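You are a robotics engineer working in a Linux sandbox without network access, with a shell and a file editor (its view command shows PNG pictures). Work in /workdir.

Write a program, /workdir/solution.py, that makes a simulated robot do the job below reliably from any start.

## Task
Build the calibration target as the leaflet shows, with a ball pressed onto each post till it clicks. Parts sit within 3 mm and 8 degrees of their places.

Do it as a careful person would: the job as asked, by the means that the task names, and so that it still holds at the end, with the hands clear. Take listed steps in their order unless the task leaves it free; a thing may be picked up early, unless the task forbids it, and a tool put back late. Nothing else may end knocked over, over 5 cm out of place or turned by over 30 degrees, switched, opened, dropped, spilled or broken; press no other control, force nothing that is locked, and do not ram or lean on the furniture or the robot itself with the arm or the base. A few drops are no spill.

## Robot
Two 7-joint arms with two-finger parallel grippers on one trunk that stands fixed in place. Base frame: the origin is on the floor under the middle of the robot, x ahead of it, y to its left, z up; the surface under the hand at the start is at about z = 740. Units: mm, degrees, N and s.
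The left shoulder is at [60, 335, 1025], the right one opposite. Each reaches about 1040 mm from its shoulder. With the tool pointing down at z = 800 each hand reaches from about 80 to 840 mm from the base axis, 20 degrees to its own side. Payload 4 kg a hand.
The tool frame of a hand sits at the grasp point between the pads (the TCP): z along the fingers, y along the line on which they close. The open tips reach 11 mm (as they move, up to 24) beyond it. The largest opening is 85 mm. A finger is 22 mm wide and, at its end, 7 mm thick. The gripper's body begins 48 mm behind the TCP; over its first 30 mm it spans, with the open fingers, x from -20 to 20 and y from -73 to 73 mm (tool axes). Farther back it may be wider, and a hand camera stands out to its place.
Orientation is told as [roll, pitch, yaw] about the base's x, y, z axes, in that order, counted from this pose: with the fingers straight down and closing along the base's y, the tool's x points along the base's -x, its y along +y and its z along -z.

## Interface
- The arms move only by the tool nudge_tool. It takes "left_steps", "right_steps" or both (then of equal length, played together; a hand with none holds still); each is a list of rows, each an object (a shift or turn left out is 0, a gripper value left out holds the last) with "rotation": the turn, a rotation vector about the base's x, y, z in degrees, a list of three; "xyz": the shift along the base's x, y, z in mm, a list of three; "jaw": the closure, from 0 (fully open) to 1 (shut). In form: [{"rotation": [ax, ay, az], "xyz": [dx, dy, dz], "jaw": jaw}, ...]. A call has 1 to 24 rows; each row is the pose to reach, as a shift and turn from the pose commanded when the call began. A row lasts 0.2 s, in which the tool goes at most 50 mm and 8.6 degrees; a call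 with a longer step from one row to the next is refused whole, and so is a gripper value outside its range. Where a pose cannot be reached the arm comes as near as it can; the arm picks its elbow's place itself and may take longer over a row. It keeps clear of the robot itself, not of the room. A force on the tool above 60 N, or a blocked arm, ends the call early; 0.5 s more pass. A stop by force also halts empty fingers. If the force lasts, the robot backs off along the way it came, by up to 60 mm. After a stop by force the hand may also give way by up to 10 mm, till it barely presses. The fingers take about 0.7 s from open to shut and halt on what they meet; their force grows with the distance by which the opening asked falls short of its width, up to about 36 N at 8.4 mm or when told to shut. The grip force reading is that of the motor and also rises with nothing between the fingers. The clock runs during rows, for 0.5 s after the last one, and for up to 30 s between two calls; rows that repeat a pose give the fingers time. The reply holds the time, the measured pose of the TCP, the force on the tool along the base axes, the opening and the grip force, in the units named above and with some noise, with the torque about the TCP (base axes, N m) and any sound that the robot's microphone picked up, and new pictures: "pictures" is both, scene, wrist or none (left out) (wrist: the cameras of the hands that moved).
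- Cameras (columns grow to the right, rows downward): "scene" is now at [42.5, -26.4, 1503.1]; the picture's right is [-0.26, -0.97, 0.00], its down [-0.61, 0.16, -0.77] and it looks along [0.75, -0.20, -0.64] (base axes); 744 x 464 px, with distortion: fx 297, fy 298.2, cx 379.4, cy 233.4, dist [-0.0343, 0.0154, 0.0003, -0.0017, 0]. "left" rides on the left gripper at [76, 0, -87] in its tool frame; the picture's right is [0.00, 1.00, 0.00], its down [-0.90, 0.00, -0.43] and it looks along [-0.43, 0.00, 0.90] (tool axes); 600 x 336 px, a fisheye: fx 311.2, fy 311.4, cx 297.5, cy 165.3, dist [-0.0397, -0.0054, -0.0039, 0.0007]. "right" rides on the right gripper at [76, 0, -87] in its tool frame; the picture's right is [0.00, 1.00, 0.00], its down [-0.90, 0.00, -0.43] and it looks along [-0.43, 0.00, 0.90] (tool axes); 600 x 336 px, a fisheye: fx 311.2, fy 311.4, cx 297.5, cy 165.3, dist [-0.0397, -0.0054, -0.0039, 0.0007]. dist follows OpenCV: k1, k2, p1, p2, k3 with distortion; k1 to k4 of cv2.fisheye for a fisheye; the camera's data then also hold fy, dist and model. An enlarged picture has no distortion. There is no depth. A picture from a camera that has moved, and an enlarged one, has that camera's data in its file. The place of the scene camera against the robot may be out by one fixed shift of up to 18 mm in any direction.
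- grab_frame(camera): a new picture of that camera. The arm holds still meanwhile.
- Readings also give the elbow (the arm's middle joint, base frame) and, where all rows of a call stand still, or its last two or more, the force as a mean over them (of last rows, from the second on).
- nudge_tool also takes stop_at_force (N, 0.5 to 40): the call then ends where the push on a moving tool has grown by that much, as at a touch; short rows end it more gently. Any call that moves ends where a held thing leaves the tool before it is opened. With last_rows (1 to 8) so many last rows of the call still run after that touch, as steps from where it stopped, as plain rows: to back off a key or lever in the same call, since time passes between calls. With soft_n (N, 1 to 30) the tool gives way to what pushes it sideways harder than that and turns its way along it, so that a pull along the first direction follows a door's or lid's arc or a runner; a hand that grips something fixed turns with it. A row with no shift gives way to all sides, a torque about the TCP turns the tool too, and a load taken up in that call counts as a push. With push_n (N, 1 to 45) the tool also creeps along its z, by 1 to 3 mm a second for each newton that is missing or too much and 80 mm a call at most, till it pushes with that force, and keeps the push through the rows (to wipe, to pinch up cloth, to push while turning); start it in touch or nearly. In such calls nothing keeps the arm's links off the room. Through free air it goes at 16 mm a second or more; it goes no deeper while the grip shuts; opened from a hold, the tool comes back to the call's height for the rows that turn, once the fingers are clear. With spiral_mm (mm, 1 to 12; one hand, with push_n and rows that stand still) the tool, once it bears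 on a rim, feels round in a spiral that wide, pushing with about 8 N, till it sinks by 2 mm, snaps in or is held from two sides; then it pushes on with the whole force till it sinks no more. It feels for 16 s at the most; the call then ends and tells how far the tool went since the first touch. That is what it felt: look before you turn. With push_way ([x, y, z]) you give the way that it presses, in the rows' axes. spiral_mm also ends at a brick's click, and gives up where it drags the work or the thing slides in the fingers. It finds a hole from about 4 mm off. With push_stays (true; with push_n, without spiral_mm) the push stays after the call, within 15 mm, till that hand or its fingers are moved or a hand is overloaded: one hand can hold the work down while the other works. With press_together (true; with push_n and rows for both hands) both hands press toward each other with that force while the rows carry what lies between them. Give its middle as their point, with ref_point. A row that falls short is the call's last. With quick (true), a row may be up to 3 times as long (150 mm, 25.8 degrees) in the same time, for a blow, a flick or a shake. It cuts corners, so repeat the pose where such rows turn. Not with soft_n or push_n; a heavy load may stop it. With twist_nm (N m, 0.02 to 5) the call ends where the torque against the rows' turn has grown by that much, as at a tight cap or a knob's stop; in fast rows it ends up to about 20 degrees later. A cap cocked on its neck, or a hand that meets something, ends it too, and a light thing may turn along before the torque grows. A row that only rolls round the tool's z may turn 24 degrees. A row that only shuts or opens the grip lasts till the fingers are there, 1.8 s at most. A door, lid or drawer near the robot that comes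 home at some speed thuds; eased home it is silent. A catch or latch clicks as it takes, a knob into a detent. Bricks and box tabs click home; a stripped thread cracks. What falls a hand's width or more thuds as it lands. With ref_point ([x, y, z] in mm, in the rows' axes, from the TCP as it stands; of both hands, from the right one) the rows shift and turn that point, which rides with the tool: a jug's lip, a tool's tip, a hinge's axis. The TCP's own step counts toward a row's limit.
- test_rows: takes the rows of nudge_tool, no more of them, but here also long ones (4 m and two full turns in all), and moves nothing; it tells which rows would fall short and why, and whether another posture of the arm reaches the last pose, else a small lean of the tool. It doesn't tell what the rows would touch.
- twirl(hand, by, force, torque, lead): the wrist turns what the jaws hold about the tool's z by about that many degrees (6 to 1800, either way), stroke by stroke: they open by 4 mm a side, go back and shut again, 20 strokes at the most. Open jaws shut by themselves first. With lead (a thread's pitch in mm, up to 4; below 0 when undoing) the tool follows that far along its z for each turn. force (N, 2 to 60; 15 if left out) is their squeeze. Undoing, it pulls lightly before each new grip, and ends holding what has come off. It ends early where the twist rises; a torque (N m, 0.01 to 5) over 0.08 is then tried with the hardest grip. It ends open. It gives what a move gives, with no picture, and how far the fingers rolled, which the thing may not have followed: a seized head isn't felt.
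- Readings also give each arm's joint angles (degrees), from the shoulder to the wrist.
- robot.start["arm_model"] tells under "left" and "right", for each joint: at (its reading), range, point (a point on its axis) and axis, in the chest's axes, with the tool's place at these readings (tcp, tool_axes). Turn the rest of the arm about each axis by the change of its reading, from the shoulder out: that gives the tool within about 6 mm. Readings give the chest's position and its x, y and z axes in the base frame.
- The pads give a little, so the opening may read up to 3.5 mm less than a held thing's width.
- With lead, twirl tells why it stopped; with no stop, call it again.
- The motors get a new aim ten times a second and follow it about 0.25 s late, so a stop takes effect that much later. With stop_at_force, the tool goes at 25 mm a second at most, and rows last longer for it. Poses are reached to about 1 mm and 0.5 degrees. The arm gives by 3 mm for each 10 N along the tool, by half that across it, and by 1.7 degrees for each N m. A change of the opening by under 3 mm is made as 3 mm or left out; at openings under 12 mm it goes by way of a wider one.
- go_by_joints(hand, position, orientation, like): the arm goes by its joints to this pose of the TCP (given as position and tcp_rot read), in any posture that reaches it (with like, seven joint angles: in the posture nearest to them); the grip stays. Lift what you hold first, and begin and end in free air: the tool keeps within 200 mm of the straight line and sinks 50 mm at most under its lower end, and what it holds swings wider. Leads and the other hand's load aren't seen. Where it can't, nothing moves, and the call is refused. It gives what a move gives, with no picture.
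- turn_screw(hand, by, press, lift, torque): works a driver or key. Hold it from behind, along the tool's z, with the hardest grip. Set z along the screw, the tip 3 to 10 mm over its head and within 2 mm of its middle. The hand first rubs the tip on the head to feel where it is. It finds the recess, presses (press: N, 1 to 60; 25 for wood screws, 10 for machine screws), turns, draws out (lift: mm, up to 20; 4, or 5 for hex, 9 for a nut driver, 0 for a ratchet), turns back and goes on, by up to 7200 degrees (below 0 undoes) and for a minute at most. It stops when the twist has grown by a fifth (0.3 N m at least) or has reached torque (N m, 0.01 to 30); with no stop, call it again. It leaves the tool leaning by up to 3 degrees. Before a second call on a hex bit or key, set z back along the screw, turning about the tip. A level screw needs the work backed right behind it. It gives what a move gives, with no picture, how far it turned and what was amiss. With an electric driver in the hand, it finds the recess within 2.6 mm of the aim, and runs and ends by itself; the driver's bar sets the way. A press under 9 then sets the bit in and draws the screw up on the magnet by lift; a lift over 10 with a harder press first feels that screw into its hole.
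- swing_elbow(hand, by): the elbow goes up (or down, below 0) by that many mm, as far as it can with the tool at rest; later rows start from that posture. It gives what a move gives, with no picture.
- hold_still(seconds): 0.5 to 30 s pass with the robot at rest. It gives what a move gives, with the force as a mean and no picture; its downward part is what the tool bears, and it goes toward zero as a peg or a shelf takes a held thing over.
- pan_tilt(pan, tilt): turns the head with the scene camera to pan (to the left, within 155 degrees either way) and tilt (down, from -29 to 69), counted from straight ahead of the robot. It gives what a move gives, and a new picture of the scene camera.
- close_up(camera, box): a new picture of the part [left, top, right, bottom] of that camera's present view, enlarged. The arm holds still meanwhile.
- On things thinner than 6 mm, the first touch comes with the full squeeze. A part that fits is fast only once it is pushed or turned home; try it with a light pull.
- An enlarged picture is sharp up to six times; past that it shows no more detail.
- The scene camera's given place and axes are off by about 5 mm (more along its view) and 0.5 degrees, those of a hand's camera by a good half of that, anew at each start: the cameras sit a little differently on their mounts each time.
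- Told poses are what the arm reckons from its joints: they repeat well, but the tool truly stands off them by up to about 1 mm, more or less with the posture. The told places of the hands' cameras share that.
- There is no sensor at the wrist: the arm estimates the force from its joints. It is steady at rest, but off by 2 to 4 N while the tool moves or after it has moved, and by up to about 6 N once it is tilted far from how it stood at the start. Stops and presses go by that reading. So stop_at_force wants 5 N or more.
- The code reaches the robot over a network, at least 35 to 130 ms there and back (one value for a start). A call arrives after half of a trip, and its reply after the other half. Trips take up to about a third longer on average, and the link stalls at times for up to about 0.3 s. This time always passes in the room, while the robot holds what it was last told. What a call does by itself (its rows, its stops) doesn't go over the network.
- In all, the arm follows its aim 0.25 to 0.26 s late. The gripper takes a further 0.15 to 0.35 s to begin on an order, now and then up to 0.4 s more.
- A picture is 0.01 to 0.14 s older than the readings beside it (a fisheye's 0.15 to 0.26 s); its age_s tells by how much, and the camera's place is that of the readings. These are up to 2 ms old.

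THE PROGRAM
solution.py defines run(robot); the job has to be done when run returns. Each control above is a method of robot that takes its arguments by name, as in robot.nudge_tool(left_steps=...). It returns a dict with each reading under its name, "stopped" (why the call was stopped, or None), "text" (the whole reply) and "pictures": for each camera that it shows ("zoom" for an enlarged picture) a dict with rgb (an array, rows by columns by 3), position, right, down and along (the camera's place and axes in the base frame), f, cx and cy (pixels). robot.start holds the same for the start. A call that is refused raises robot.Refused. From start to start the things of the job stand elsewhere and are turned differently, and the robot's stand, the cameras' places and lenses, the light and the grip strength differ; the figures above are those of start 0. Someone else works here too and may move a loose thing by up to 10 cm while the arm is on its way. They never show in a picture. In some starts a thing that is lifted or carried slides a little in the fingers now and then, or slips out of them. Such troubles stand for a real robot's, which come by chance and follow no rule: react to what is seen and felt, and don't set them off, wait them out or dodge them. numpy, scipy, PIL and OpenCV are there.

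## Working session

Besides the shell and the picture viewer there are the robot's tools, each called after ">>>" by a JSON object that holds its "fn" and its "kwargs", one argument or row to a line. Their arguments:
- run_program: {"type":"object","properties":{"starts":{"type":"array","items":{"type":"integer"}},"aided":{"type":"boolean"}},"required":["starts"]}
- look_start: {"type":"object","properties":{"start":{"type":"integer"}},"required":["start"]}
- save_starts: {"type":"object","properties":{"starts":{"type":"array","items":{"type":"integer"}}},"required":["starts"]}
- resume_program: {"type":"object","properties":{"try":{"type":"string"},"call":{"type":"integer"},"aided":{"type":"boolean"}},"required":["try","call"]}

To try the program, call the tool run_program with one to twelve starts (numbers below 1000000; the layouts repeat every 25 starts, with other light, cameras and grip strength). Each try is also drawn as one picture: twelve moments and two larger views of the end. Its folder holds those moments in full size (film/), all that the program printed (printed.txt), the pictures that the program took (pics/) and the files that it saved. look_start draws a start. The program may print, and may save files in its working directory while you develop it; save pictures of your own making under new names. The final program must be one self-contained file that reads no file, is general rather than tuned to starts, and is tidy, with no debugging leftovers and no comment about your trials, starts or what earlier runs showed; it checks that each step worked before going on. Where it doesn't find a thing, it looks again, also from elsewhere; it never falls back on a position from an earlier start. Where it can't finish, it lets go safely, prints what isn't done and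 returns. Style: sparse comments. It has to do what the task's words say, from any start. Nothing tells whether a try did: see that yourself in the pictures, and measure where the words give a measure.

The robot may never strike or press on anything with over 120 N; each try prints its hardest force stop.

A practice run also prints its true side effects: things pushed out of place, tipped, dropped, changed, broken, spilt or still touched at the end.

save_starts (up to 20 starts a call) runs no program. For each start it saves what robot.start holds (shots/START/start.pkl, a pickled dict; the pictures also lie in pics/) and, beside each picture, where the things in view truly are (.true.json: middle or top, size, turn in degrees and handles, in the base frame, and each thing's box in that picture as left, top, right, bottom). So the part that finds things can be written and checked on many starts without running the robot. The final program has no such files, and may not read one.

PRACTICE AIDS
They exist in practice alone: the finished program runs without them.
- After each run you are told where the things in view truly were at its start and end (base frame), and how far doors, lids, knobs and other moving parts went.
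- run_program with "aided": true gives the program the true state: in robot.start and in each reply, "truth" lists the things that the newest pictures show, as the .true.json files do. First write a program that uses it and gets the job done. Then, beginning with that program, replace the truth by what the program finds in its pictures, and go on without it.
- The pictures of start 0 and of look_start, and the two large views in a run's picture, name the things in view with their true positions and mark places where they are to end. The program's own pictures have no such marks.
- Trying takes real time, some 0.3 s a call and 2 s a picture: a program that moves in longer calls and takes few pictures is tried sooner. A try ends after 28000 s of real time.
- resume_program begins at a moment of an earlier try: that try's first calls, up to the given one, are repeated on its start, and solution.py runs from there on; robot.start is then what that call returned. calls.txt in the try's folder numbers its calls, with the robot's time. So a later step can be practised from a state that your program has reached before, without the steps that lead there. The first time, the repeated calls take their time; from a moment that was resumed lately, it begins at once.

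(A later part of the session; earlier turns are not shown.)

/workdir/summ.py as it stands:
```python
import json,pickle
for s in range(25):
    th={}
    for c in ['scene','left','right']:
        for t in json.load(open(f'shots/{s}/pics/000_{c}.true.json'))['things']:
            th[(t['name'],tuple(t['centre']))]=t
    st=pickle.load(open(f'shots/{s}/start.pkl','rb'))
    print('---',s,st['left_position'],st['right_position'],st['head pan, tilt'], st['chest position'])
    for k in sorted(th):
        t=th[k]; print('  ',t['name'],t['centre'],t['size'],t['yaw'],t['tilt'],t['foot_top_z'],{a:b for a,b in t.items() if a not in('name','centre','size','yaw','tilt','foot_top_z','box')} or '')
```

View /workdir/start0/pics/000_scene.png

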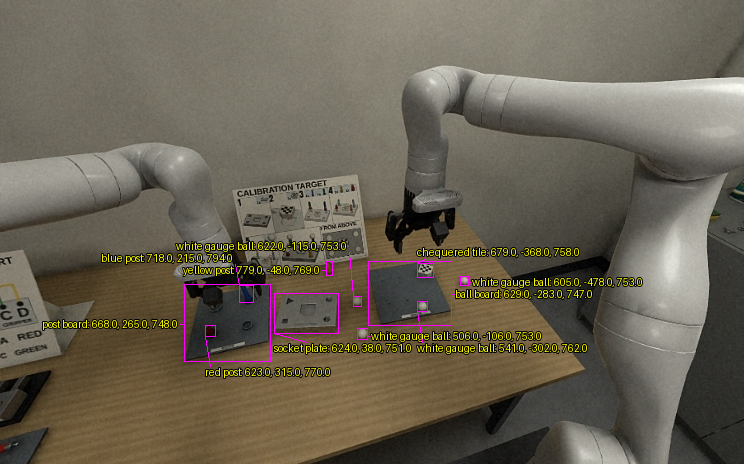

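```bash
cd /workdir && python3 summ.py; cat an9.py; cat t1.py; ls runs runs/010_start7 pics
```

```text
--- 0 [517.4, 166.1, 993.3] [486.1, -243.6, 1075.4] [-15.0, 39.5] [-0.1, 0.0, 1024.7]
   ball board [629.0, -283.0, 747.0] [220.0, 220.0, 15.0] -93.0 0 [740.0, 755.0] 
   blue post [718.0, 215.0, 794.0] [20.0, 20.0, 90.0] -90.0 0 [749.0, 839.0] 
   chequered tile [679.0, -368.0, 758.0] [44.0, 44.0, 18.0] -35.0 0 [749.0, 767.0] 
   green post [818.0, 264.0, 777.0] [21.0, 24.0, 74.0] 60.0 0 [740.0, 814.0] 
   post board [668.0, 265.0, 748.0] [220.0, 220.0, 17.0] -90.0 0 [740.0, 757.0] 
   red post [623.0, 315.0, 770.0] [16.0, 16.0, 42.0] -90.0 0 [749.0, 791.0] 
   socket plate [624.0, 38.0, 751.0] [176.0, 120.0, 22.0] -103.0 0 [740.0, 762.0] 
   white gauge ball [506.0, -106.0, 753.0] [28.0, 28.0, 26.0] 27.0 0 [740.0, 766.0] 
   white gauge ball [541.0, -302.0, 762.0] [28.0, 28.0, 26.0] -118.0 0 [749.0, 775.0] 
   white gauge ball [605.0, -478.0, 753.0] [28.0, 28.0, 26.0] -14.0 0 [740.0, 766.0] 
   white gauge ball [622.0, -115.0, 753.0] [28.0, 28.0, 26.0] -110.0 0 [740.0, 766.0] 
   yellow post [779.0, -48.0, 769.0] [21.0, 18.0, 58.0] 176.0 0 [740.0, 798.0] 
--- 1 [506.9, 338.9, 1051.2] [524.1, -143.8, 1019.8] [-0.2, 50.8] [0.0, -0.1, 1025.0]
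   ball board [676.0, -224.0, 747.0] [220.0, 220.0, 15.0] -87.0 0 [740.0, 755.0] 
   blue post [714.0, 315.0, 794.0] [20.0, 20.0, 90.0] -78.0 0 [749.0, 839.0] 
   chequered tile [767.0, -273.0, 758.0] [44.0, 44.0, 18.0] 152.0 0 [749.0, 767.0] 
   green post [593.0, 174.0, 754.0] [21.0, 24.0, 74.0] -153.0 75 [730.0, 779.0] 
   post board [654.0, 354.0, 748.0] [220.0, 220.0, 17.0] -78.0 0 [740.0, 757.0] 
   red post [600.0, 393.0, 770.0] [16.0, 16.0, 42.0] -78.0 0 [749.0, 791.0] 
   socket plate [617.0, 55.0, 751.0] [176.0, 120.0, 22.0] -72.0 0 [740.0, 762.0] 
   white gauge ball [494.0, -112.0, 753.0] [28.0, 28.0, 26.0] 152.0 0 [740.0, 766.0] 
   white gauge ball [589.0, -230.0, 762.0] [28.0, 28.0, 26.0] 113.0 0 [749.0, 775.0] 
   white gauge ball [608.0, -306.0, 762.0] [28.0, 28.0, 26.0] -159.0 0 [749.0, 775.0] 
   white gauge ball [778.0, 6.0, 753.0] [28.0, 28.0, 26.0] 5.0 0 [740.0, 766.0] 
   yellow post [787.0, 472.0, 748.0] [21.0, 18.0, 58.0] 104.0 94 [737.0, 759.0] 
--- 2 [437.4, 141.7, 1086.9] [502.8, -207.2, 1053.0] [-4.8, 50.3] [-0.2, 0.0, 1024.6]
   ball board [622.0, -326.0, 747.0] [220.0, 220.0, 15.0] -91.0 0 [740.0, 755.0] 
   blue post [662.0, 176.0, 794.0] [20.0, 20.0, 90.0] -95.0 0 [749.0, 839.0] 
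   chequered tile [499.0, -364.0, 755.0] [44.0, 44.0, 18.0] -166.0 14 [740.0, 770.0] 
   green post [633.0, 272.0, 786.0] [21.0, 24.0, 74.0] -69.0 0 [749.0, 823.0] 
   post board [617.0, 231.0, 748.0] [220.0, 220.0, 17.0] -95.0 0 [740.0, 757.0] 
   red post [577.0, 285.0, 770.0] [16.0, 16.0, 42.0] -95.0 0 [749.0, 791.0] 
   socket plate [622.0, -58.0, 751.0] [176.0, 120.0, 22.0] -90.0 0 [740.0, 762.0] 
   white gauge ball [526.0, -132.0, 753.0] [28.0, 28.0, 26.0] -78.0 0 [740.0, 766.0] 
   white gauge ball [586.0, -163.0, 753.0] [28.0, 28.0, 26.0] -140.0 134 [730.0, 776.0] 
   white gauge ball [724.0, -240.0, 762.0] [28.0, 28.0, 26.0] -36.0 0 [749.0, 775.0] 
   white gauge ball [728.0, -341.0, 762.0] [28.0, 28.0, 26.0] 9.0 0 [749.0, 775.0] 
   yellow post [723.0, 4.0, 769.0] [21.0, 18.0, 58.0] 11.0 0 [740.0, 798.0] 
--- 3 [485.8, 244.3, 1050.0] [441.7, -127.6, 1058.5] [-9.7, 51.9] [0.1, 0.1, 1024.7]
   ball board [668.0, -265.0, 747.0] [220.0, 220.0, 15.0] -90.0 0 [740.0, 755.0] 
   blue post [720.0, 208.0, 794.0] [20.0, 20.0, 90.0] -86.0 0 [749.0, 839.0] 
   chequered tile [763.0, -68.0, 749.0] [44.0, 44.0, 18.0] 124.0 0 [740.0, 758.0] 
   green post [788.0, 98.0, 777.0] [21.0, 24.0, 74.0] 112.0 0 [740.0, 814.0] 
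   post board [666.0, 255.0, 748.0] [220.0, 220.0, 17.0] -86.0 0 [740.0, 757.0] 
   red post [618.0, 301.0, 770.0] [16.0, 16.0, 42.0] -86.0 0 [749.0, 791.0] 
   socket plate [638.0, 26.0, 751.0] [176.0, 120.0, 22.0] -87.0 0 [740.0, 762.0] 
   white gauge ball [500.0, 69.0, 753.0] [28.0, 28.0, 26.0] 5.0 0 [740.0, 766.0] 
   white gauge ball [532.0, -86.0, 753.0] [28.0, 28.0, 26.0] -54.0 0 [740.0, 766.0] 
   white gauge ball [576.0, -438.0, 753.0] [28.0, 28.0, 26.0] 17.0 0 [740.0, 766.0] 
   white gauge ball [689.0, -113.0, 753.0] [28.0, 28.0, 26.0] 92.0 0 [740.0, 766.0] 
   yellow post [767.0, 288.0, 778.0] [21.0, 18.0, 58.0] -91.0 0 [749.0, 807.0] 
--- 4 [482.3, 250.0, 1005.4] [414.3, -198.8, 1084.8] [2.8, 52.6] [0.1, -0.0, 1024.8]
   ball board [601.0, -291.0, 747.0] [220.0, 220.0, 15.0] -95.0 0 [740.0, 755.0] 
   blue post [675.0, 229.0, 794.0] [20.0, 20.0, 90.0] -88.0 0 [749.0, 839.0] 
   chequered tile [540.0, -401.0, 757.0] [44.0, 44.0, 18.0] -91.0 22 [740.0, 774.0] 
   green post [616.0, 220.0, 786.0] [21.0, 24.0, 74.0] 5.0 0 [749.0, 823.0] 
   post board [623.0, 277.0, 748.0] [220.0, 220.0, 17.0] -88.0 0 [740.0, 757.0] 
   red post [576.0, 326.0, 770.0] [16.0, 16.0, 42.0] -88.0 0 [749.0, 791.0] 
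   socket plate [553.0, 28.0, 751.0] [176.0, 120.0, 22.0] -97.0 0 [740.0, 762.0] 
   white gauge ball [563.0, -118.0, 753.0] [28.0, 28.0, 26.0] -164.0 0 [740.0, 766.0] 
   white gauge ball [671.0, -147.0, 753.0] [28.0, 28.0, 26.0] 175.0 0 [740.0, 766.0] 
   white gauge ball [684.0, -395.0, 762.0] [28.0, 28.0, 26.0] 83.0 0 [749.0, 775.0] 
   white gauge ball [723.0, -114.0, 753.0] [28.0, 28.0, 26.0] -111.0 0 [740.0, 766.0] 
   yellow post [376.0, 324.0, 769.0] [21.0, 18.0, 58.0] -128.0 0 [740.0, 798.0] 
--- 5 [494.4, 225.2, 1009.9] [532.7, -104.9, 989.7] [4.7, 49.4] [0.1, 0.1, 1024.9]
   ball board [673.0, -181.0, 747.0] [220.0, 220.0, 15.0] -92.0 0 [740.0, 755.0] 
   blue post [718.0, 315.0, 794.0] [20.0, 20.0, 90.0] -90.0 0 [749.0, 839.0] 
   calibration leaflet [917.0, 68.0, 873.0] [420.0, 193.0, 265.0] -94.0 0 [740.0, 1005.0] 
   chequered tile [758.0, -262.0, 758.0] [44.0, 44.0, 18.0] -112.0 0 [749.0, 767.0] 
   green post [496.0, 397.0, 777.0] [21.0, 24.0, 74.0] 95.0 0 [740.0, 814.0] 
   post board [668.0, 365.0, 748.0] [220.0, 220.0, 17.0] -90.0 0 [740.0, 757.0] 
   red post [623.0, 415.0, 770.0] [16.0, 16.0, 42.0] -90.0 0 [749.0, 791.0] 
   socket plate [625.0, 132.0, 751.0] [176.0, 120.0, 22.0] -100.0 0 [740.0, 762.0] 
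   white gauge ball [538.0, -199.0, 753.0] [28.0, 28.0, 26.0] 128.0 0 [740.0, 766.0] 
   white gauge ball [691.0, -275.0, 762.0] [28.0, 28.0, 26.0] 81.0 0 [749.0, 775.0] 
   white gauge ball [719.0, -101.0, 762.0] [28.0, 28.0, 26.0] -27.0 0 [749.0, 775.0] 
   white gauge ball [724.0, 3.0, 753.0] [28.0, 28.0, 26.0] 10.0 0 [740.0, 766.0] 
   yellow post [764.0, 316.0, 778.0] [21.0, 18.0, 58.0] -42.0 0 [749.0, 807.0] 
--- 6 [478.5, 258.8, 993.6] [447.3, -106.4, 1089.9] [-1.7, 51.1] [-0.1, -0.1, 1025.0]
   ball board [635.0, -221.0, 747.0] [220.0, 220.0, 15.0] -82.0 0 [740.0, 755.0] 
   blue post [723.0, 253.0, 794.0] [20.0, 20.0, 90.0] -78.0 0 [749.0, 839.0] 
   chequered tile [665.0, -345.0, 754.0] [44.0, 44.0, 18.0] -168.0 15 [740.0, 768.0] 
   green post [722.0, 379.0, 786.0] [21.0, 24.0, 74.0] -44.0 0 [749.0, 823.0] 
   post board [664.0, 292.0, 748.0] [220.0, 220.0, 17.0] -78.0 0 [740.0, 757.0] 
   red post [610.0, 331.0, 770.0] [16.0, 16.0, 42.0] -78.0 0 [749.0, 791.0] 
   socket plate [640.0, 52.0, 751.0] [176.0, 120.0, 22.0] -85.0 0 [740.0, 762.0] 
   white gauge ball [479.0, -297.0, 753.0] [28.0, 28.0, 26.0] 81.0 106 [731.0, 776.0] 
   white gauge ball [583.0, -198.0, 762.0] [28.0, 28.0, 26.0] 105.0 0 [749.0, 775.0] 
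   white gauge ball [622.0, -138.0, 762.0] [28.0, 28.0, 26.0] -100.0 0 [749.0, 775.0] 
   white gauge ball [775.0, -46.0, 753.0] [28.0, 28.0, 26.0] -103.0 0 [740.0, 766.0] 
   yellow post [681.0, 446.0, 769.0] [21.0, 18.0, 58.0] 81.0 0 [740.0, 798.0] 
--- 7 [517.6, 166.0, 1035.0] [484.8, -245.8, 1028.8] [-2.6, 51.4] [-0.1, 0.1, 1024.9]
   ball board [635.0, -378.0, 747.0] [220.0, 220.0, 15.0] -95.0 0 [740.0, 755.0] 
   blue post [684.0, 121.0, 794.0] [20.0, 20.0, 90.0] -84.0 0 [749.0, 839.0] 
   chequered tile [478.0, -224.0, 749.0] [44.0, 44.0, 18.0] -138.0 0 [740.0, 758.0] 
   green post [460.0, 268.0, 777.0] [21.0, 24.0, 74.0] -149.0 0 [740.0, 814.0] 
   post board [629.0, 165.0, 748.0] [220.0, 220.0, 17.0] -84.0 0 [740.0, 757.0] 
   red post [579.0, 210.0, 770.0] [16.0, 16.0, 42.0] -84.0 0 [749.0, 791.0] 
   socket plate [611.0, -93.0, 751.0] [176.0, 120.0, 22.0] -72.0 0 [740.0, 762.0] 
   white gauge ball [642.0, -271.0, 762.0] [28.0, 28.0, 26.0] 105.0 0 [749.0, 775.0] 
   white gauge ball [708.0, -404.0, 762.0] [28.0, 28.0, 26.0] 122.0 0 [749.0, 775.0] 
   white gauge ball [788.0, -210.0, 753.0] [28.0, 28.0, 26.0] -77.0 0 [740.0, 766.0] 
   white gauge ball [790.0, -374.0, 753.0] [28.0, 28.0, 26.0] 84.0 0 [740.0, 766.0] 
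   yellow post [651.0, 259.0, 778.0] [21.0, 18.0, 58.0] 80.0 0 [749.0, 807.0] 
--- 8 [524.9, 139.9, 1013.2] [483.7, -248.4, 1063.9] [-5.4, 49.7] [-0.1, -0.0, 1024.8]
   ball board [634.0, -357.0, 747.0] [220.0, 220.0, 15.0] -94.0 0 [740.0, 755.0] 
   blue post [717.0, 106.0, 794.0] [20.0, 20.0, 90.0] -86.0 0 [749.0, 839.0] 
   chequered tile [610.0, -518.0, 749.0] [44.0, 44.0, 18.0] -106.0 0 [740.0, 758.0] 
   green post [756.0, 110.0, 786.0] [21.0, 24.0, 74.0] -55.0 0 [749.0, 823.0] 
   post board [663.0, 152.0, 748.0] [220.0, 220.0, 17.0] -86.0 0 [740.0, 757.0] 
   red post [615.0, 199.0, 770.0] [16.0, 16.0, 42.0] -86.0 0 [749.0, 791.0] 
   socket plate [626.0, -95.0, 751.0] [176.0, 120.0, 22.0] -102.0 0 [740.0, 762.0] 
   white gauge ball [543.0, -303.0, 762.0] [28.0, 28.0, 26.0] -47.0 0 [749.0, 775.0] 
   white gauge ball [716.0, -467.0, 762.0] [28.0, 28.0, 26.0] 171.0 0 [749.0, 775.0] 
   white gauge ball [757.0, -53.0, 753.0] [28.0, 28.0, 26.0] 123.0 0 [740.0, 766.0] 
   white gauge ball [775.0, -186.0, 753.0] [28.0, 28.0, 26.0] -109.0 0 [740.0, 766.0] 
   yellow post [694.0, 330.0, 769.0] [21.0, 18.0, 58.0] -80.0 0 [740.0, 798.0] 
--- 9 [445.3, 312.5, 1087.0] [446.8, -108.6, 1078.1] [9.7, 50.6] [0.2, -0.0, 1024.7]
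   ball board [653.0, -152.0, 747.0] [220.0, 220.0, 15.0] -91.0 0 [740.0, 755.0] 
   blue post [718.0, 315.0, 794.0] [20.0, 20.0, 90.0] -90.0 0 [749.0, 839.0] 
   chequered tile [686.0, -220.0, 758.0] [44.0, 44.0, 18.0] -106.0 0 [749.0, 767.0] 
   green post [796.0, 305.0, 750.0] [21.0, 24.0, 74.0] 79.0 90 [740.0, 761.0] 
   post board [668.0, 365.0, 748.0] [220.0, 220.0, 17.0] -90.0 0 [740.0, 757.0] 
   red post [623.0, 415.0, 770.0] [16.0, 16.0, 42.0] -90.0 0 [749.0, 791.0] 
   socket plate [654.0, 110.0, 751.0] [176.0, 120.0, 22.0] -109.0 0 [740.0, 762.0] 
   white gauge ball [493.0, -204.0, 753.0] [28.0, 28.0, 26.0] 177.0 0 [740.0, 766.0] 
   white gauge ball [517.0, 31.0, 753.0] [28.0, 28.0, 26.0] 130.0 0 [740.0, 766.0] 
   white gauge ball [688.0, -96.0, 762.0] [28.0, 28.0, 26.0] 37.0 0 [749.0, 775.0] 
   white gauge ball [828.0, -185.0, 753.0] [28.0, 28.0, 26.0] 16.0 0 [740.0, 766.0] 
   yellow post [494.0, 426.0, 769.0] [21.0, 18.0, 58.0] 63.0 0 [740.0, 798.0] 
--- 10 [456.6, 294.3, 1022.2] [532.3, -108.7, 1020.8] [3.9, 48.9] [-0.1, 0.0, 1024.9]
   ball board [680.0, -203.0, 747.0] [220.0, 220.0, 15.0] -89.0 0 [740.0, 755.0] 
   blue post [693.0, 311.0, 794.0] [20.0, 20.0, 90.0] -97.0 0 [749.0, 839.0] 
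   chequered tile [583.0, -223.0, 758.0] [44.0, 44.0, 18.0] 176.0 0 [749.0, 767.0] 
   green post [718.0, 355.0, 786.0] [21.0, 24.0, 74.0] 25.0 0 [749.0, 823.0] 
   post board [649.0, 367.0, 748.0] [220.0, 220.0, 17.0] -97.0 0 [740.0, 757.0] 
   red post [611.0, 422.0, 770.0] [16.0, 16.0, 42.0] -97.0 0 [749.0, 791.0] 
   socket plate [662.0, 131.0, 751.0] [176.0, 120.0, 22.0] -95.0 0 [740.0, 762.0] 
   white gauge ball [644.0, -36.0, 753.0] [28.0, 28.0, 26.0] 58.0 106 [735.0, 772.0] 
   white gauge ball [653.0, -8.0, 753.0] [28.0, 28.0, 26.0] 63.0 0 [740.0, 766.0] 
   white gauge ball [740.0, -26.0, 753.0] [28.0, 28.0, 26.0] 48.0 0 [740.0, 766.0] 
   white gauge ball [760.0, -309.0, 762.0] [28.0, 28.0, 26.0] 84.0 0 [749.0, 775.0] 
   yellow post [775.0, 205.0, 769.0] [21.0, 18.0, 58.0] -156.0 0 [740.0, 798.0] 
--- 11 [502.0, 208.4, 988.9] [316.1, -566.6, 1058.8] [1.5, 50.1] [-0.1, -0.1, 1024.8]
   blue post [701.0, 269.0, 794.0] [20.0, 20.0, 90.0] -90.0 0 [749.0, 839.0] 
   chequered tile [627.0, -335.0, 756.0] [44.0, 44.0, 18.0] 162.0 17 [740.0, 772.0] 
   green post [775.0, 169.0, 777.0] [21.0, 24.0, 74.0] 65.0 0 [740.0, 814.0] 
   post board [651.0, 319.0, 748.0] [220.0, 220.0, 17.0] -90.0 0 [740.0, 757.0] 
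   red post [606.0, 369.0, 770.0] [16.0, 16.0, 42.0] -90.0 0 [749.0, 791.0] 
   socket plate [675.0, 68.0, 751.0] [176.0, 120.0, 22.0] -84.0 0 [740.0, 762.0] 
   white gauge ball [622.0, -154.0, 762.0] [28.0, 28.0, 26.0] -104.0 0 [749.0, 775.0] 
   white gauge ball [719.0, -309.0, 762.0] [28.0, 28.0, 26.0] -95.0 0 [749.0, 775.0] 
   white gauge ball [763.0, -242.0, 762.0] [28.0, 28.0, 26.0] -112.0 0 [749.0, 775.0] 
   white gauge ball [785.0, -157.0, 762.0] [28.0, 28.0, 26.0] 171.0 0 [749.0, 775.0] 
   yellow post [517.0, 50.0, 769.0] [21.0, 18.0, 58.0] 29.0 0 [740.0, 798.0] 
--- 12 [495.7, 222.9, 988.0] [513.0, -179.1, 1031.2] [1.0, 48.5] [-0.1, -0.1, 1024.8]
   ball board [703.0, -250.0, 747.0] [220.0, 220.0, 15.0] -111.0 0 [740.0, 755.0] 
   blue post [773.0, 260.0, 794.0] [20.0, 20.0, 90.0] -86.0 0 [749.0, 839.0] 
   chequered tile [775.0, -350.0, 758.0] [44.0, 44.0, 18.0] -106.0 0 [749.0, 767.0] 
   green post [637.0, 446.0, 777.0] [21.0, 24.0, 74.0] 97.0 0 [740.0, 814.0] 
   post board [720.0, 307.0, 748.0] [220.0, 220.0, 17.0] -86.0 0 [740.0, 757.0] 
   red post [671.0, 354.0, 770.0] [16.0, 16.0, 42.0] -86.0 0 [749.0, 791.0] 
   socket plate [708.0, 69.0, 751.0] [176.0, 120.0, 22.0] -108.0 0 [740.0, 762.0] 
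   white gauge ball [568.0, -147.0, 753.0] [28.0, 28.0, 26.0] -5.0 134 [732.0, 775.0] 
   white gauge ball [584.0, -279.0, 762.0] [28.0, 28.0, 26.0] 129.0 0 [749.0, 775.0] 
   white gauge ball [638.0, -317.0, 762.0] [28.0, 28.0, 26.0] 66.0 0 [749.0, 775.0] 
   white gauge ball [724.0, -161.0, 762.0] [28.0, 28.0, 26.0] 133.0 0 [749.0, 775.0] 
   yellow post [812.0, 293.0, 778.0] [21.0, 18.0, 58.0] -76.0 0 [749.0, 807.0] 
--- 13 [484.2, 409.8, 1077.7] [458.6, -35.0, 993.3] [13.8, 50.8] [-0.1, 0.2, 1024.8]
   ball board [646.0, -151.0, 747.0] [220.0, 220.0, 15.0] -92.0 0 [740.0, 755.0] 
   blue post [666.0, 363.0, 794.0] [20.0, 20.0, 90.0] -76.0 0 [749.0, 839.0] 
   chequered tile [608.0, -220.0, 758.0] [44.0, 44.0, 18.0] 26.0 0 [749.0, 767.0] 
   green post [652.0, 570.0, 745.0] [21.0, 24.0, 74.0] 17.0 90 [729.0, 761.0] 
   post board [606.0, 400.0, 748.0] [220.0, 220.0, 17.0] -76.0 0 [740.0, 757.0] 
   red post [550.0, 437.0, 770.0] [16.0, 16.0, 42.0] -76.0 0 [749.0, 791.0] 
   socket plate [623.0, 117.0, 751.0] [176.0, 120.0, 22.0] -102.0 0 [740.0, 762.0] 
   white gauge ball [468.0, 111.0, 753.0] [28.0, 28.0, 26.0] -77.0 0 [740.0, 766.0] 
   white gauge ball [542.0, -163.0, 762.0] [28.0, 28.0, 26.0] 116.0 0 [749.0, 775.0] 
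   white gauge ball [742.0, -296.0, 753.0] [28.0, 28.0, 26.0] -5.0 0 [740.0, 766.0] 
   white gauge ball [800.0, -171.0, 753.0] [28.0, 28.0, 26.0] 168.0 133 [731.0, 775.0] 
   yellow post [469.0, 313.0, 748.0] [21.0, 18.0, 58.0] 102.0 94 [737.0, 759.0] 
< truncated 83 characters >]
   ball board [675.0, -287.0, 747.0] [220.0, 220.0, 15.0] -93.0 0 [740.0, 755.0] 
   blue post [687.0, 177.0, 794.0] [20.0, 20.0, 90.0] -90.0 0 [749.0, 839.0] 
   chequered tile [697.0, -375.0, 758.0] [44.0, 44.0, 18.0] -97.0 0 [749.0, 767.0] 
   green post [792.0, 161.0, 777.0] [21.0, 24.0, 74.0] -22.0 0 [740.0, 814.0] 
   post board [637.0, 227.0, 748.0] [220.0, 220.0, 17.0] -90.0 0 [740.0, 757.0] 
   red post [592.0, 277.0, 770.0] [16.0, 16.0, 42.0] -90.0 0 [749.0, 791.0] 
   socket plate [611.0, -13.0, 751.0] [176.0, 120.0, 22.0] -99.0 0 [740.0, 762.0] 
   white gauge ball [460.0, -94.0, 753.0] [28.0, 28.0, 26.0] -9.0 0 [740.0, 766.0] 
   white gauge ball [645.0, -189.0, 762.0] [28.0, 28.0, 26.0] -87.0 0 [749.0, 775.0] 
   white gauge ball [767.0, -248.0, 762.0] [28.0, 28.0, 26.0] 143.0 0 [749.0, 775.0] 
   white gauge ball [769.0, 67.0, 753.0] [28.0, 28.0, 26.0] -153.0 0 [740.0, 766.0] 
   yellow post [709.0, 142.0, 778.0] [21.0, 18.0, 58.0] 172.0 0 [749.0, 807.0] 
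--- 15 [513.1, 178.6, 1038.2] [469.0, -274.7, 1026.1] [-2.6, 46.6] [0.0, -0.2, 1024.8]
   ball board [580.0, -330.0, 747.0] [220.0, 220.0, 15.0] -91.0 0 [740.0, 755.0] 
   blue post [651.0, 172.0, 794.0] [20.0, 20.0, 90.0] -87.0 0 [749.0, 839.0] 
   chequered tile [666.0, -409.0, 758.0] [44.0, 44.0, 18.0] 39.0 0 [749.0, 767.0] 
   green post [439.0, 294.0, 750.0] [21.0, 24.0, 74.0] -161.0 90 [740.0, 761.0] 
   post board [598.0, 219.0, 748.0] [220.0, 220.0, 17.0] -87.0 0 [740.0, 757.0] 
   red post [550.0, 266.0, 770.0] [16.0, 16.0, 42.0] -87.0 0 [749.0, 791.0] 
   socket plate [573.0, -34.0, 751.0] [176.0, 120.0, 22.0] -74.0 0 [740.0, 762.0] 
   white gauge ball [486.0, -309.0, 762.0] [28.0, 28.0, 26.0] -96.0 0 [749.0, 775.0] 
   white gauge ball [524.0, -375.0, 762.0] [28.0, 28.0, 26.0] 144.0 0 [749.0, 775.0] 
   white gauge ball [596.0, -167.0, 753.0] [28.0, 28.0, 26.0] 177.0 0 [740.0, 766.0] 
   white gauge ball [732.0, -289.0, 753.0] [28.0, 28.0, 26.0] -10.0 0 [740.0, 766.0] 
   yellow post [714.0, 8.0, 769.0] [21.0, 18.0, 58.0] -10.0 0 [740.0, 798.0] 
--- 16 [429.8, 162.7, 1062.1] [477.0, -259.9, 1010.6] [5.7, 53.0] [-0.0, -0.2, 1025.0]
   ball board [594.0, -244.0, 747.0] [220.0, 220.0, 15.0] -97.0 0 [740.0, 755.0] 
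   blue post [675.0, 272.0, 794.0] [20.0, 20.0, 90.0] -88.0 0 [749.0, 839.0] 
   chequered tile [710.0, -301.0, 755.0] [44.0, 44.0, 18.0] -161.0 14 [740.0, 771.0] 
   green post [722.0, 180.0, 777.0] [21.0, 24.0, 74.0] -44.0 0 [740.0, 814.0] 
   post board [624.0, 321.0, 748.0] [220.0, 220.0, 17.0] -88.0 0 [740.0, 757.0] 
   red post [577.0, 369.0, 770.0] [16.0, 16.0, 42.0] -88.0 0 [749.0, 791.0] 
   socket plate [561.0, 37.0, 751.0] [176.0, 120.0, 22.0] -94.0 0 [740.0, 762.0] 
   white gauge ball [506.0, -337.0, 762.0] [28.0, 28.0, 26.0] -150.0 0 [749.0, 775.0] 
   white gauge ball [609.0, -320.0, 762.0] [28.0, 28.0, 26.0] 120.0 0 [749.0, 775.0] 
   white gauge ball [628.0, -90.0, 753.0] [28.0, 28.0, 26.0] 171.0 0 [740.0, 766.0] 
   white gauge ball [738.0, -27.0, 753.0] [28.0, 28.0, 26.0] 97.0 0 [740.0, 766.0] 
   yellow post [545.0, 210.0, 778.0] [21.0, 18.0, 58.0] -165.0 0 [749.0, 807.0] 
--- 17 [467.0, 278.2, 1090.6] [528.4, -126.1, 1030.9] [0.1, 49.3] [-0.1, 0.0, 1024.7]
   ball board [636.0, -128.0, 747.0] [220.0, 220.0, 15.0] -81.0 0 [740.0, 755.0] 
   blue post [704.0, 321.0, 794.0] [20.0, 20.0, 90.0] -90.0 0 [749.0, 839.0] 
   chequered tile [870.0, -179.0, 749.0] [44.0, 44.0, 18.0] 148.0 0 [740.0, 758.0] 
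   green post [763.0, 32.0, 777.0] [21.0, 24.0, 74.0] -133.0 0 [740.0, 814.0] 
   post board [654.0, 371.0, 748.0] [220.0, 220.0, 17.0] -90.0 0 [740.0, 757.0] 
   red post [609.0, 421.0, 770.0] [16.0, 16.0, 42.0] -90.0 0 [749.0, 791.0] 
   socket plate [638.0, 100.0, 751.0] [176.0, 120.0, 22.0] -90.0 0 [740.0, 762.0] 
   white gauge ball [533.0, 174.0, 753.0] [28.0, 28.0, 26.0] -78.0 0 [740.0, 766.0] 
   white gauge ball [658.0, 224.0, 753.0] [28.0, 28.0, 26.0] 44.0 0 [740.0, 766.0] 
   white gauge ball [663.0, -318.0, 753.0] [28.0, 28.0, 26.0] 83.0 0 [740.0, 766.0] 
   white gauge ball [792.0, -104.0, 753.0] [28.0, 28.0, 26.0] -164.0 0 [740.0, 766.0] 
   yellow post [733.0, 184.0, 769.0] [21.0, 18.0, 58.0] -47.0 0 [740.0, 798.0] 
--- 18 [483.8, 247.8, 1060.7] [450.1, -94.3, 1032.6] [2.9, 50.3] [-0.0, 0.1, 1024.7]
   ball board [668.0, -230.0, 747.0] [220.0, 220.0, 15.0] -73.0 0 [740.0, 755.0] 
   blue post [718.0, 265.0, 794.0] [20.0, 20.0, 90.0] -90.0 0 [749.0, 839.0] 
   chequered tile [702.0, -334.0, 758.0] [44.0, 44.0, 18.0] 122.0 0 [749.0, 767.0] 
   green post [513.0, 79.0, 777.0] [21.0, 24.0, 74.0] -16.0 0 [740.0, 814.0] 
   post board [668.0, 315.0, 748.0] [220.0, 220.0, 17.0] -90.0 0 [740.0, 757.0] 
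   red post [623.0, 365.0, 770.0] [16.0, 16.0, 42.0] -90.0 0 [749.0, 791.0] 
   socket plate [674.0, 76.0, 751.0] [176.0, 120.0, 22.0] -88.0 0 [740.0, 762.0] 
   white gauge ball [567.0, -217.0, 762.0] [28.0, 28.0, 26.0] -92.0 0 [749.0, 775.0] 
   white gauge ball [673.0, -125.0, 762.0] [28.0, 28.0, 26.0] -83.0 0 [749.0, 775.0] 
   white gauge ball [750.0, -278.0, 762.0] [28.0, 28.0, 26.0] 30.0 0 [749.0, 775.0] 
   white gauge ball [780.0, -3.0, 753.0] [28.0, 28.0, 26.0] 64.0 0 [740.0, 766.0] 
   yellow post [499.0, 293.0, 769.0] [21.0, 18.0, 58.0] -157.0 0 [740.0, 798.0] 
--- 19 [504.7, 202.0, 1040.8] [521.2, -153.4, 1009.1] [2.6, 47.6] [0.1, -0.1, 1024.9]
   ball board [653.0, -291.0, 747.0] [220.0, 220.0, 15.0] -77.0 0 [740.0, 755.0] 
   blue post [712.0, 232.0, 794.0] [20.0, 20.0, 90.0] -84.0 0 [749.0, 839.0] 
   chequered tile [617.0, -394.0, 758.0] [44.0, 44.0, 18.0] -8.0 0 [749.0, 767.0] 
   green post [671.0, 373.0, 786.0] [21.0, 24.0, 74.0] -40.0 0 [749.0, 823.0] 
   post board [657.0, 276.0, 748.0] [220.0, 220.0, 17.0] -84.0 0 [740.0, 757.0] 
   red post [607.0, 321.0, 770.0] [16.0, 16.0, 42.0] -84.0 0 [749.0, 791.0] 
   socket plate [650.0, 12.0, 751.0] [176.0, 120.0, 22.0] -93.0 0 [740.0, 762.0] 
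   white gauge ball [506.0, 50.0, 753.0] [28.0, 28.0, 26.0] 43.0 0 [740.0, 766.0] 
   white gauge ball [542.0, -9.0, 753.0] [28.0, 28.0, 26.0] -6.0 0 [740.0, 766.0] 
   white gauge ball [704.0, -352.0, 762.0] [28.0, 28.0, 26.0] 29.0 0 [749.0, 775.0] 
   white gauge ball [760.0, -352.0, 762.0] [28.0, 28.0, 26.0] 80.0 0 [749.0, 775.0] 
   yellow post [938.0, 293.0, 769.0] [21.0, 18.0, 58.0] 125.0 0 [740.0, 798.0] 
--- 20 [426.7, 171.0, 1067.0] [422.2, -182.0, 1085.5] [-6.5, 52.4] [0.1, -0.1, 1024.6]
   ball board [587.0, -291.0, 747.0] [220.0, 220.0, 15.0] -86.0 0 [740.0, 755.0] 
   blue post [678.0, 192.0, 794.0] [20.0, 20.0, 90.0] -89.0 0 [749.0, 839.0] 
   chequered tile [539.0, -358.0, 758.0] [44.0, 44.0, 18.0] -139.0 0 [749.0, 767.0] 
   green post [479.0, 63.0, 777.0] [21.0, 24.0, 74.0] -5.0 0 [740.0, 814.0] 
   post board [627.0, 242.0, 748.0] [220.0, 220.0, 17.0] -89.0 0 [740.0, 757.0] 
   red post [582.0, 292.0, 770.0] [16.0, 16.0, 42.0] -89.0 0 [749.0, 791.0] 
   socket plate [588.0, -50.0, 751.0] [176.0, 120.0, 22.0] -90.0 0 [740.0, 762.0] 
   white gauge ball [462.0, 1.0, 753.0] [28.0, 28.0, 26.0] 149.0 0 [740.0, 766.0] 
   white gauge ball [583.0, -505.0, 753.0] [28.0, 28.0, 26.0] 99.0 0 [740.0, 766.0] 
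   white gauge ball [699.0, 10.0, 753.0] [28.0, 28.0, 26.0] 111.0 0 [740.0, 766.0] 
   white gauge ball [725.0, -125.0, 753.0] [28.0, 28.0, 26.0] 71.0 0 [740.0, 766.0] 
   yellow post [678.0, 241.0, 778.0] [21.0, 18.0, 58.0] 29.0 0 [749.0, 807.0] 
--- 21 [529.1, 124.6, 1028.2] [481.6, -252.1, 1028.9] [-8.2, 51.5] [0.1, -0.0, 1024.8]
   ball board [580.0, -380.0, 747.0] [220.0, 220.0, 15.0] -96.0 0 [740.0, 755.0] 
   blue post [668.0, 115.0, 794.0] [20.0, 20.0, 90.0] -90.0 0 [749.0, 839.0] 
   chequered tile [741.0, -412.0, 749.0] [44.0, 44.0, 18.0] 62.0 0 [740.0, 758.0] 
   green post [689.0, 324.0, 777.0] [21.0, 24.0, 74.0] 18.0 0 [740.0, 814.0] 
   post board [618.0, 165.0, 748.0] [220.0, 220.0, 17.0] -90.0 0 [740.0, 757.0] 
   red post [573.0, 215.0, 770.0] [16.0, 16.0, 42.0] -90.0 0 [749.0, 791.0] 
   socket plate [614.0, -72.0, 751.0] [176.0, 120.0, 22.0] -71.0 0 [740.0, 762.0] 
   white gauge ball [444.0, -180.0, 753.0] [28.0, 28.0, 26.0] 128.0 0 [740.0, 766.0] 
   white gauge ball [453.0, -320.0, 753.0] [28.0, 28.0, 26.0] 129.0 105 [733.0, 773.0] 
   white gauge ball [510.0, -437.0, 762.0] [28.0, 28.0, 26.0] 57.0 0 [749.0, 775.0] 
   white gauge ball [689.0, -327.0, 762.0] [28.0, 28.0, 26.0] 164.0 0 [749.0, 775.0] 
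   yellow post [739.0, -1.0, 769.0] [21.0, 18.0, 58.0] 140.0 0 [740.0, 798.0] 
--- 22 [517.8, 355.0, 1056.7] [531.7, -112.8, 1028.1] [5.4, 49.0] [-0.0, 0.0, 1024.9]
   ball board [686.0, -199.0, 747.0] [220.0, 220.0, 15.0] -93.0 0 [740.0, 755.0] 
   blue post [722.0, 333.0, 794.0] [20.0, 20.0, 90.0] -92.0 0 [749.0, 839.0] 
   chequered tile [681.0, -316.0, 756.0] [44.0, 44.0, 18.0] 162.0 17 [740.0, 773.0] 
   green post [480.0, 410.0, 777.0] [21.0, 24.0, 74.0] 64.0 0 [740.0, 814.0] 
   post board [674.0, 385.0, 748.0] [220.0, 220.0, 17.0] -92.0 0 [740.0, 757.0] 
   red post [631.0, 437.0, 770.0] [16.0, 16.0, 42.0] -92.0 0 [749.0, 791.0] 
   socket plate [624.0, 131.0, 751.0] [176.0, 120.0, 22.0] -67.0 0 [740.0, 762.0] 
   white gauge ball [650.0, -15.0, 753.0] [28.0, 28.0, 26.0] 36.0 0 [740.0, 766.0] 
   white gauge ball [686.0, -27.0, 753.0] [28.0, 28.0, 26.0] -139.0 106 [733.0, 774.0] 
   white gauge ball [772.0, -223.0, 762.0] [28.0, 28.0, 26.0] 146.0 0 [749.0, 775.0] 
   white gauge ball [778.0, 237.0, 753.0] [28.0, 28.0, 26.0] -164.0 0 [740.0, 766.0] 
   yellow post [766.0, 533.0, 748.0] [21.0, 18.0, 58.0] -8.0 94 [732.0, 764.0] 
--- 23 [508.9, 191.6, 1018.9] [427.0, -170.5, 1058.6] [3.6, 55.8] [0.0, 0.2, 1025.0]
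   ball board [596.0, -288.0, 747.0] [220.0, 220.0, 15.0] -88.0 0 [740.0, 755.0] 
   blue post [654.0, 161.0, 794.0] [20.0, 20.0, 90.0] -84.0 0 [749.0, 839.0] 
   chequered tile [405.0, -173.0, 749.0] [44.0, 44.0, 18.0] -39.0 0 [740.0, 758.0] 
   green post [603.0, 309.0, 786.0] [21.0, 24.0, 74.0] -12.0 0 [749.0, 823.0] 
   post board [599.0, 205.0, 748.0] [220.0, 220.0, 17.0] -84.0 0 [740.0, 757.0] 
   red post [549.0, 250.0, 770.0] [16.0, 16.0, 42.0] -84.0 0 [749.0, 791.0] 
   socket plate [590.0, -42.0, 751.0] [176.0, 120.0, 22.0] -93.0 0 [740.0, 762.0] 
   white gauge ball [459.0, -33.0, 753.0] [28.0, 28.0, 26.0] -46.0 0 [740.0, 766.0] 
   white gauge ball [581.0, -154.0, 753.0] [28.0, 28.0, 26.0] -156.0 106 [733.0, 774.0] 
   white gauge ball [672.0, -381.0, 762.0] [28.0, 28.0, 26.0] -1.0 0 [749.0, 775.0] 
   white gauge ball [706.0, -108.0, 753.0] [28.0, 28.0, 26.0] 69.0 0 [740.0, 766.0] 
   yellow post [504.0, 142.0, 778.0] [21.0, 18.0, 58.0] -126.0 0 [749.0, 807.0] 
--- 24 [479.7, 256.0, 1009.1] [534.3, -100.2, 1005.2] [4.2, 51.6] [-0.1, -0.0, 1024.8]
   ball board [680.0, -219.0, 747.0] [220.0, 220.0, 15.0] -90.0 0 [740.0, 755.0] 
   blue post [718.0, 265.0, 794.0] [20.0, 20.0, 90.0] -90.0 0 [749.0, 839.0] 
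   chequered tile [555.0, -193.0, 754.0] [44.0, 44.0, 18.0] -15.0 14 [739.0, 770.0] 
   green post [640.0, 184.0, 777.0] [21.0, 24.0, 74.0] -63.0 0 [740.0, 814.0] 
   post board [668.0, 315.0, 748.0] [220.0, 220.0, 17.0] -90.0 0 [740.0, 757.0] 
   red post [623.0, 365.0, 770.0] [16.0, 16.0, 42.0] -90.0 0 [749.0, 791.0] 
   socket plate [630.0, 22.0, 751.0] [176.0, 120.0, 22.0] -93.0 0 [740.0, 762.0] 
   white gauge ball [501.0, -50.0, 753.0] [28.0, 28.0, 26.0] 75.0 0 [740.0, 766.0] 
   white gauge ball [553.0, -405.0, 753.0] [28.0, 28.0, 26.0] 58.0 0 [740.0, 766.0] 
   white gauge ball [715.0, -109.0, 762.0] [28.0, 28.0, 26.0] -25.0 0 [749.0, 775.0] 
   white gauge ball [756.0, -12.0, 753.0] [28.0, 28.0, 26.0] 122.0 0 [740.0, 766.0] 
   yellow post [679.0, 452.0, 769.0] [21.0, 18.0, 58.0] -176.0 0 [740.0, 798.0] 
exec(open('/workdir/dbg.py').read()); exec(open('/workdir/src/xlib.py').read())
import time
V=pickle.load(open('V.pkl','rb')); ims=[]
for s,(rgb,f,c,T,fx) in V.items():
    v=View(dict(rgb=rgb,f=f,cx=c[0]+.5,cy=c[1]+.5),T); v.rgb=rgb
    fx=[Thing(*a) for a in fx[:3]]+[find_leaflet(v,.1)[0]]; sup=Relief(fx[:3]); v.rgb=v.rgb*balance(v,Relief(fx)).astype(np.float32)
    free=1-spread(v.silhouette(fx[3].shape.cover,fx[3].T),2)
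    g=np.stack(np.meshgrid(*map(np.arange,v.rgb.shape[1::-1])),-1); P=v.on_level(g,765); free=free*(np.abs(P[...,1])<620)*(P[...,0]<1020)*(P[...,0]>270)
    tt=true_things(s); print('start',s,'leaflet',fx[3].T[:2,3]+[96,0]-[t for p in zooms(f'008_start{s}') for t in p['truth'] or [] if 'leaflet' in t['name']][0]['centre'][:2]); t0=time.time(); im=np.clip(v.rgb,0,255).astype(np.uint8)
    for n in ['tile',*POSTS,'ball']:
        fo=find_post(v,n,free,sup) if n in POSTS else find_balls(v,free,sup)[:6] if n=='ball' else find_tile(v,free,sup)
        out=[]
        if n=='tile': free=free*(1-v.silhouette(fo[0][1].shape.cover,fo[0][1].T))
        for sc,t in fo:
            tr=min([x for x in tt if NAMES.get(x['name'])==n],key=lambda x:np.linalg.norm(t.middle-x['centre']),default=None)
            e=t.middle-tr['centre'] if tr else np.array([99,99,99])
            out.append(f"{sc:.2f}"+(f"{e.round().astype(int)}".replace('  ',' ')+(f"t{tilt(t.T):.0f}/{tr['tilt']}" if tilt(t.T)>3 or (tr['tilt'] and n!='ball') else '') if np.abs(e).max()<40 else f'X{t.middle[:2].round()}'))
            if sc>.3: overlay(v,t.shape,t.T,im)
        print('   ',n,*out,end='')
    print('  ',round(time.time()-t0,1),'s'); ims.append(im[200:700,150:1350])
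sheet(ims[1:4],1)
exec(open('/workdir/dbg.py').read()); exec(open('/workdir/src/xlib.py').read())
import time
class R: pass
for s in map(int,sys.argv[1:]):
    r=R(); r.start=pickle.load(open(f'shots/{s}/start.pkl','rb')); link=Link(r); arms=[Arm(link,h) for h in HANDS]
    things=truths(true_things(s)); plate=[t for t in things if t.name=='plate'][0]
    print('start',s,end=': ')
    balls=[t for t in things if t.name=='ball']; t0=time.time()
    for k,n in enumerate(['tile',*POSTS,'red','yellow','green','blue']):
        try: part=[t for t in things if t.name==n][0] if k<5 else balls[k-5]
        except IndexError: continue
        goals=seats(n,plate.T) if k<5 else np.array([plate.T@pose([*POSTS[n][3],POSTS[n][0]-SOCKET_DEPTH-PIN_LENGTH+BALL_FLAT],turn(Z*k)) for k in range(0,360,15)])
        ps=plans(part,goals,np.zeros(len(goals)),[t for t in things if t is not part],None,arms,870,35)
        if not ps: print(part.name,'NONE',part.T[:2,3],end='; '); part.T=goals[0]; continue
        p=ps[0]; f=lambda T:f'{lean_of(T):.0f}/{lean_and_yaw(T[:3,:3])[1]:.0f}'
        print(part.name[:2],p.arm.name[0],round(p.cost,1),f(part.T@p.grasp),f(p.goal@p.grasp),round(hold(part.name,p.grasp)),end='; '); part.T=p.goal
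    print(round(time.time()-t0,1),'s')
pics:
all0.png
all1.png
all2.png
b.png
leaf.png
m.png
m2.png
m3.png

runs:
003_start1
004_start1
005_start1
006_start1
007_start19
008_start0
008_start1
008_start13
008_start17
008_start19
008_start2
008_start22
008_start4
008_start9
009_start3
010_start0
010_start7

runs/010_start7:
calls.txt
film
film.png
log.pkl
pics
printed.txt
solution.py
```

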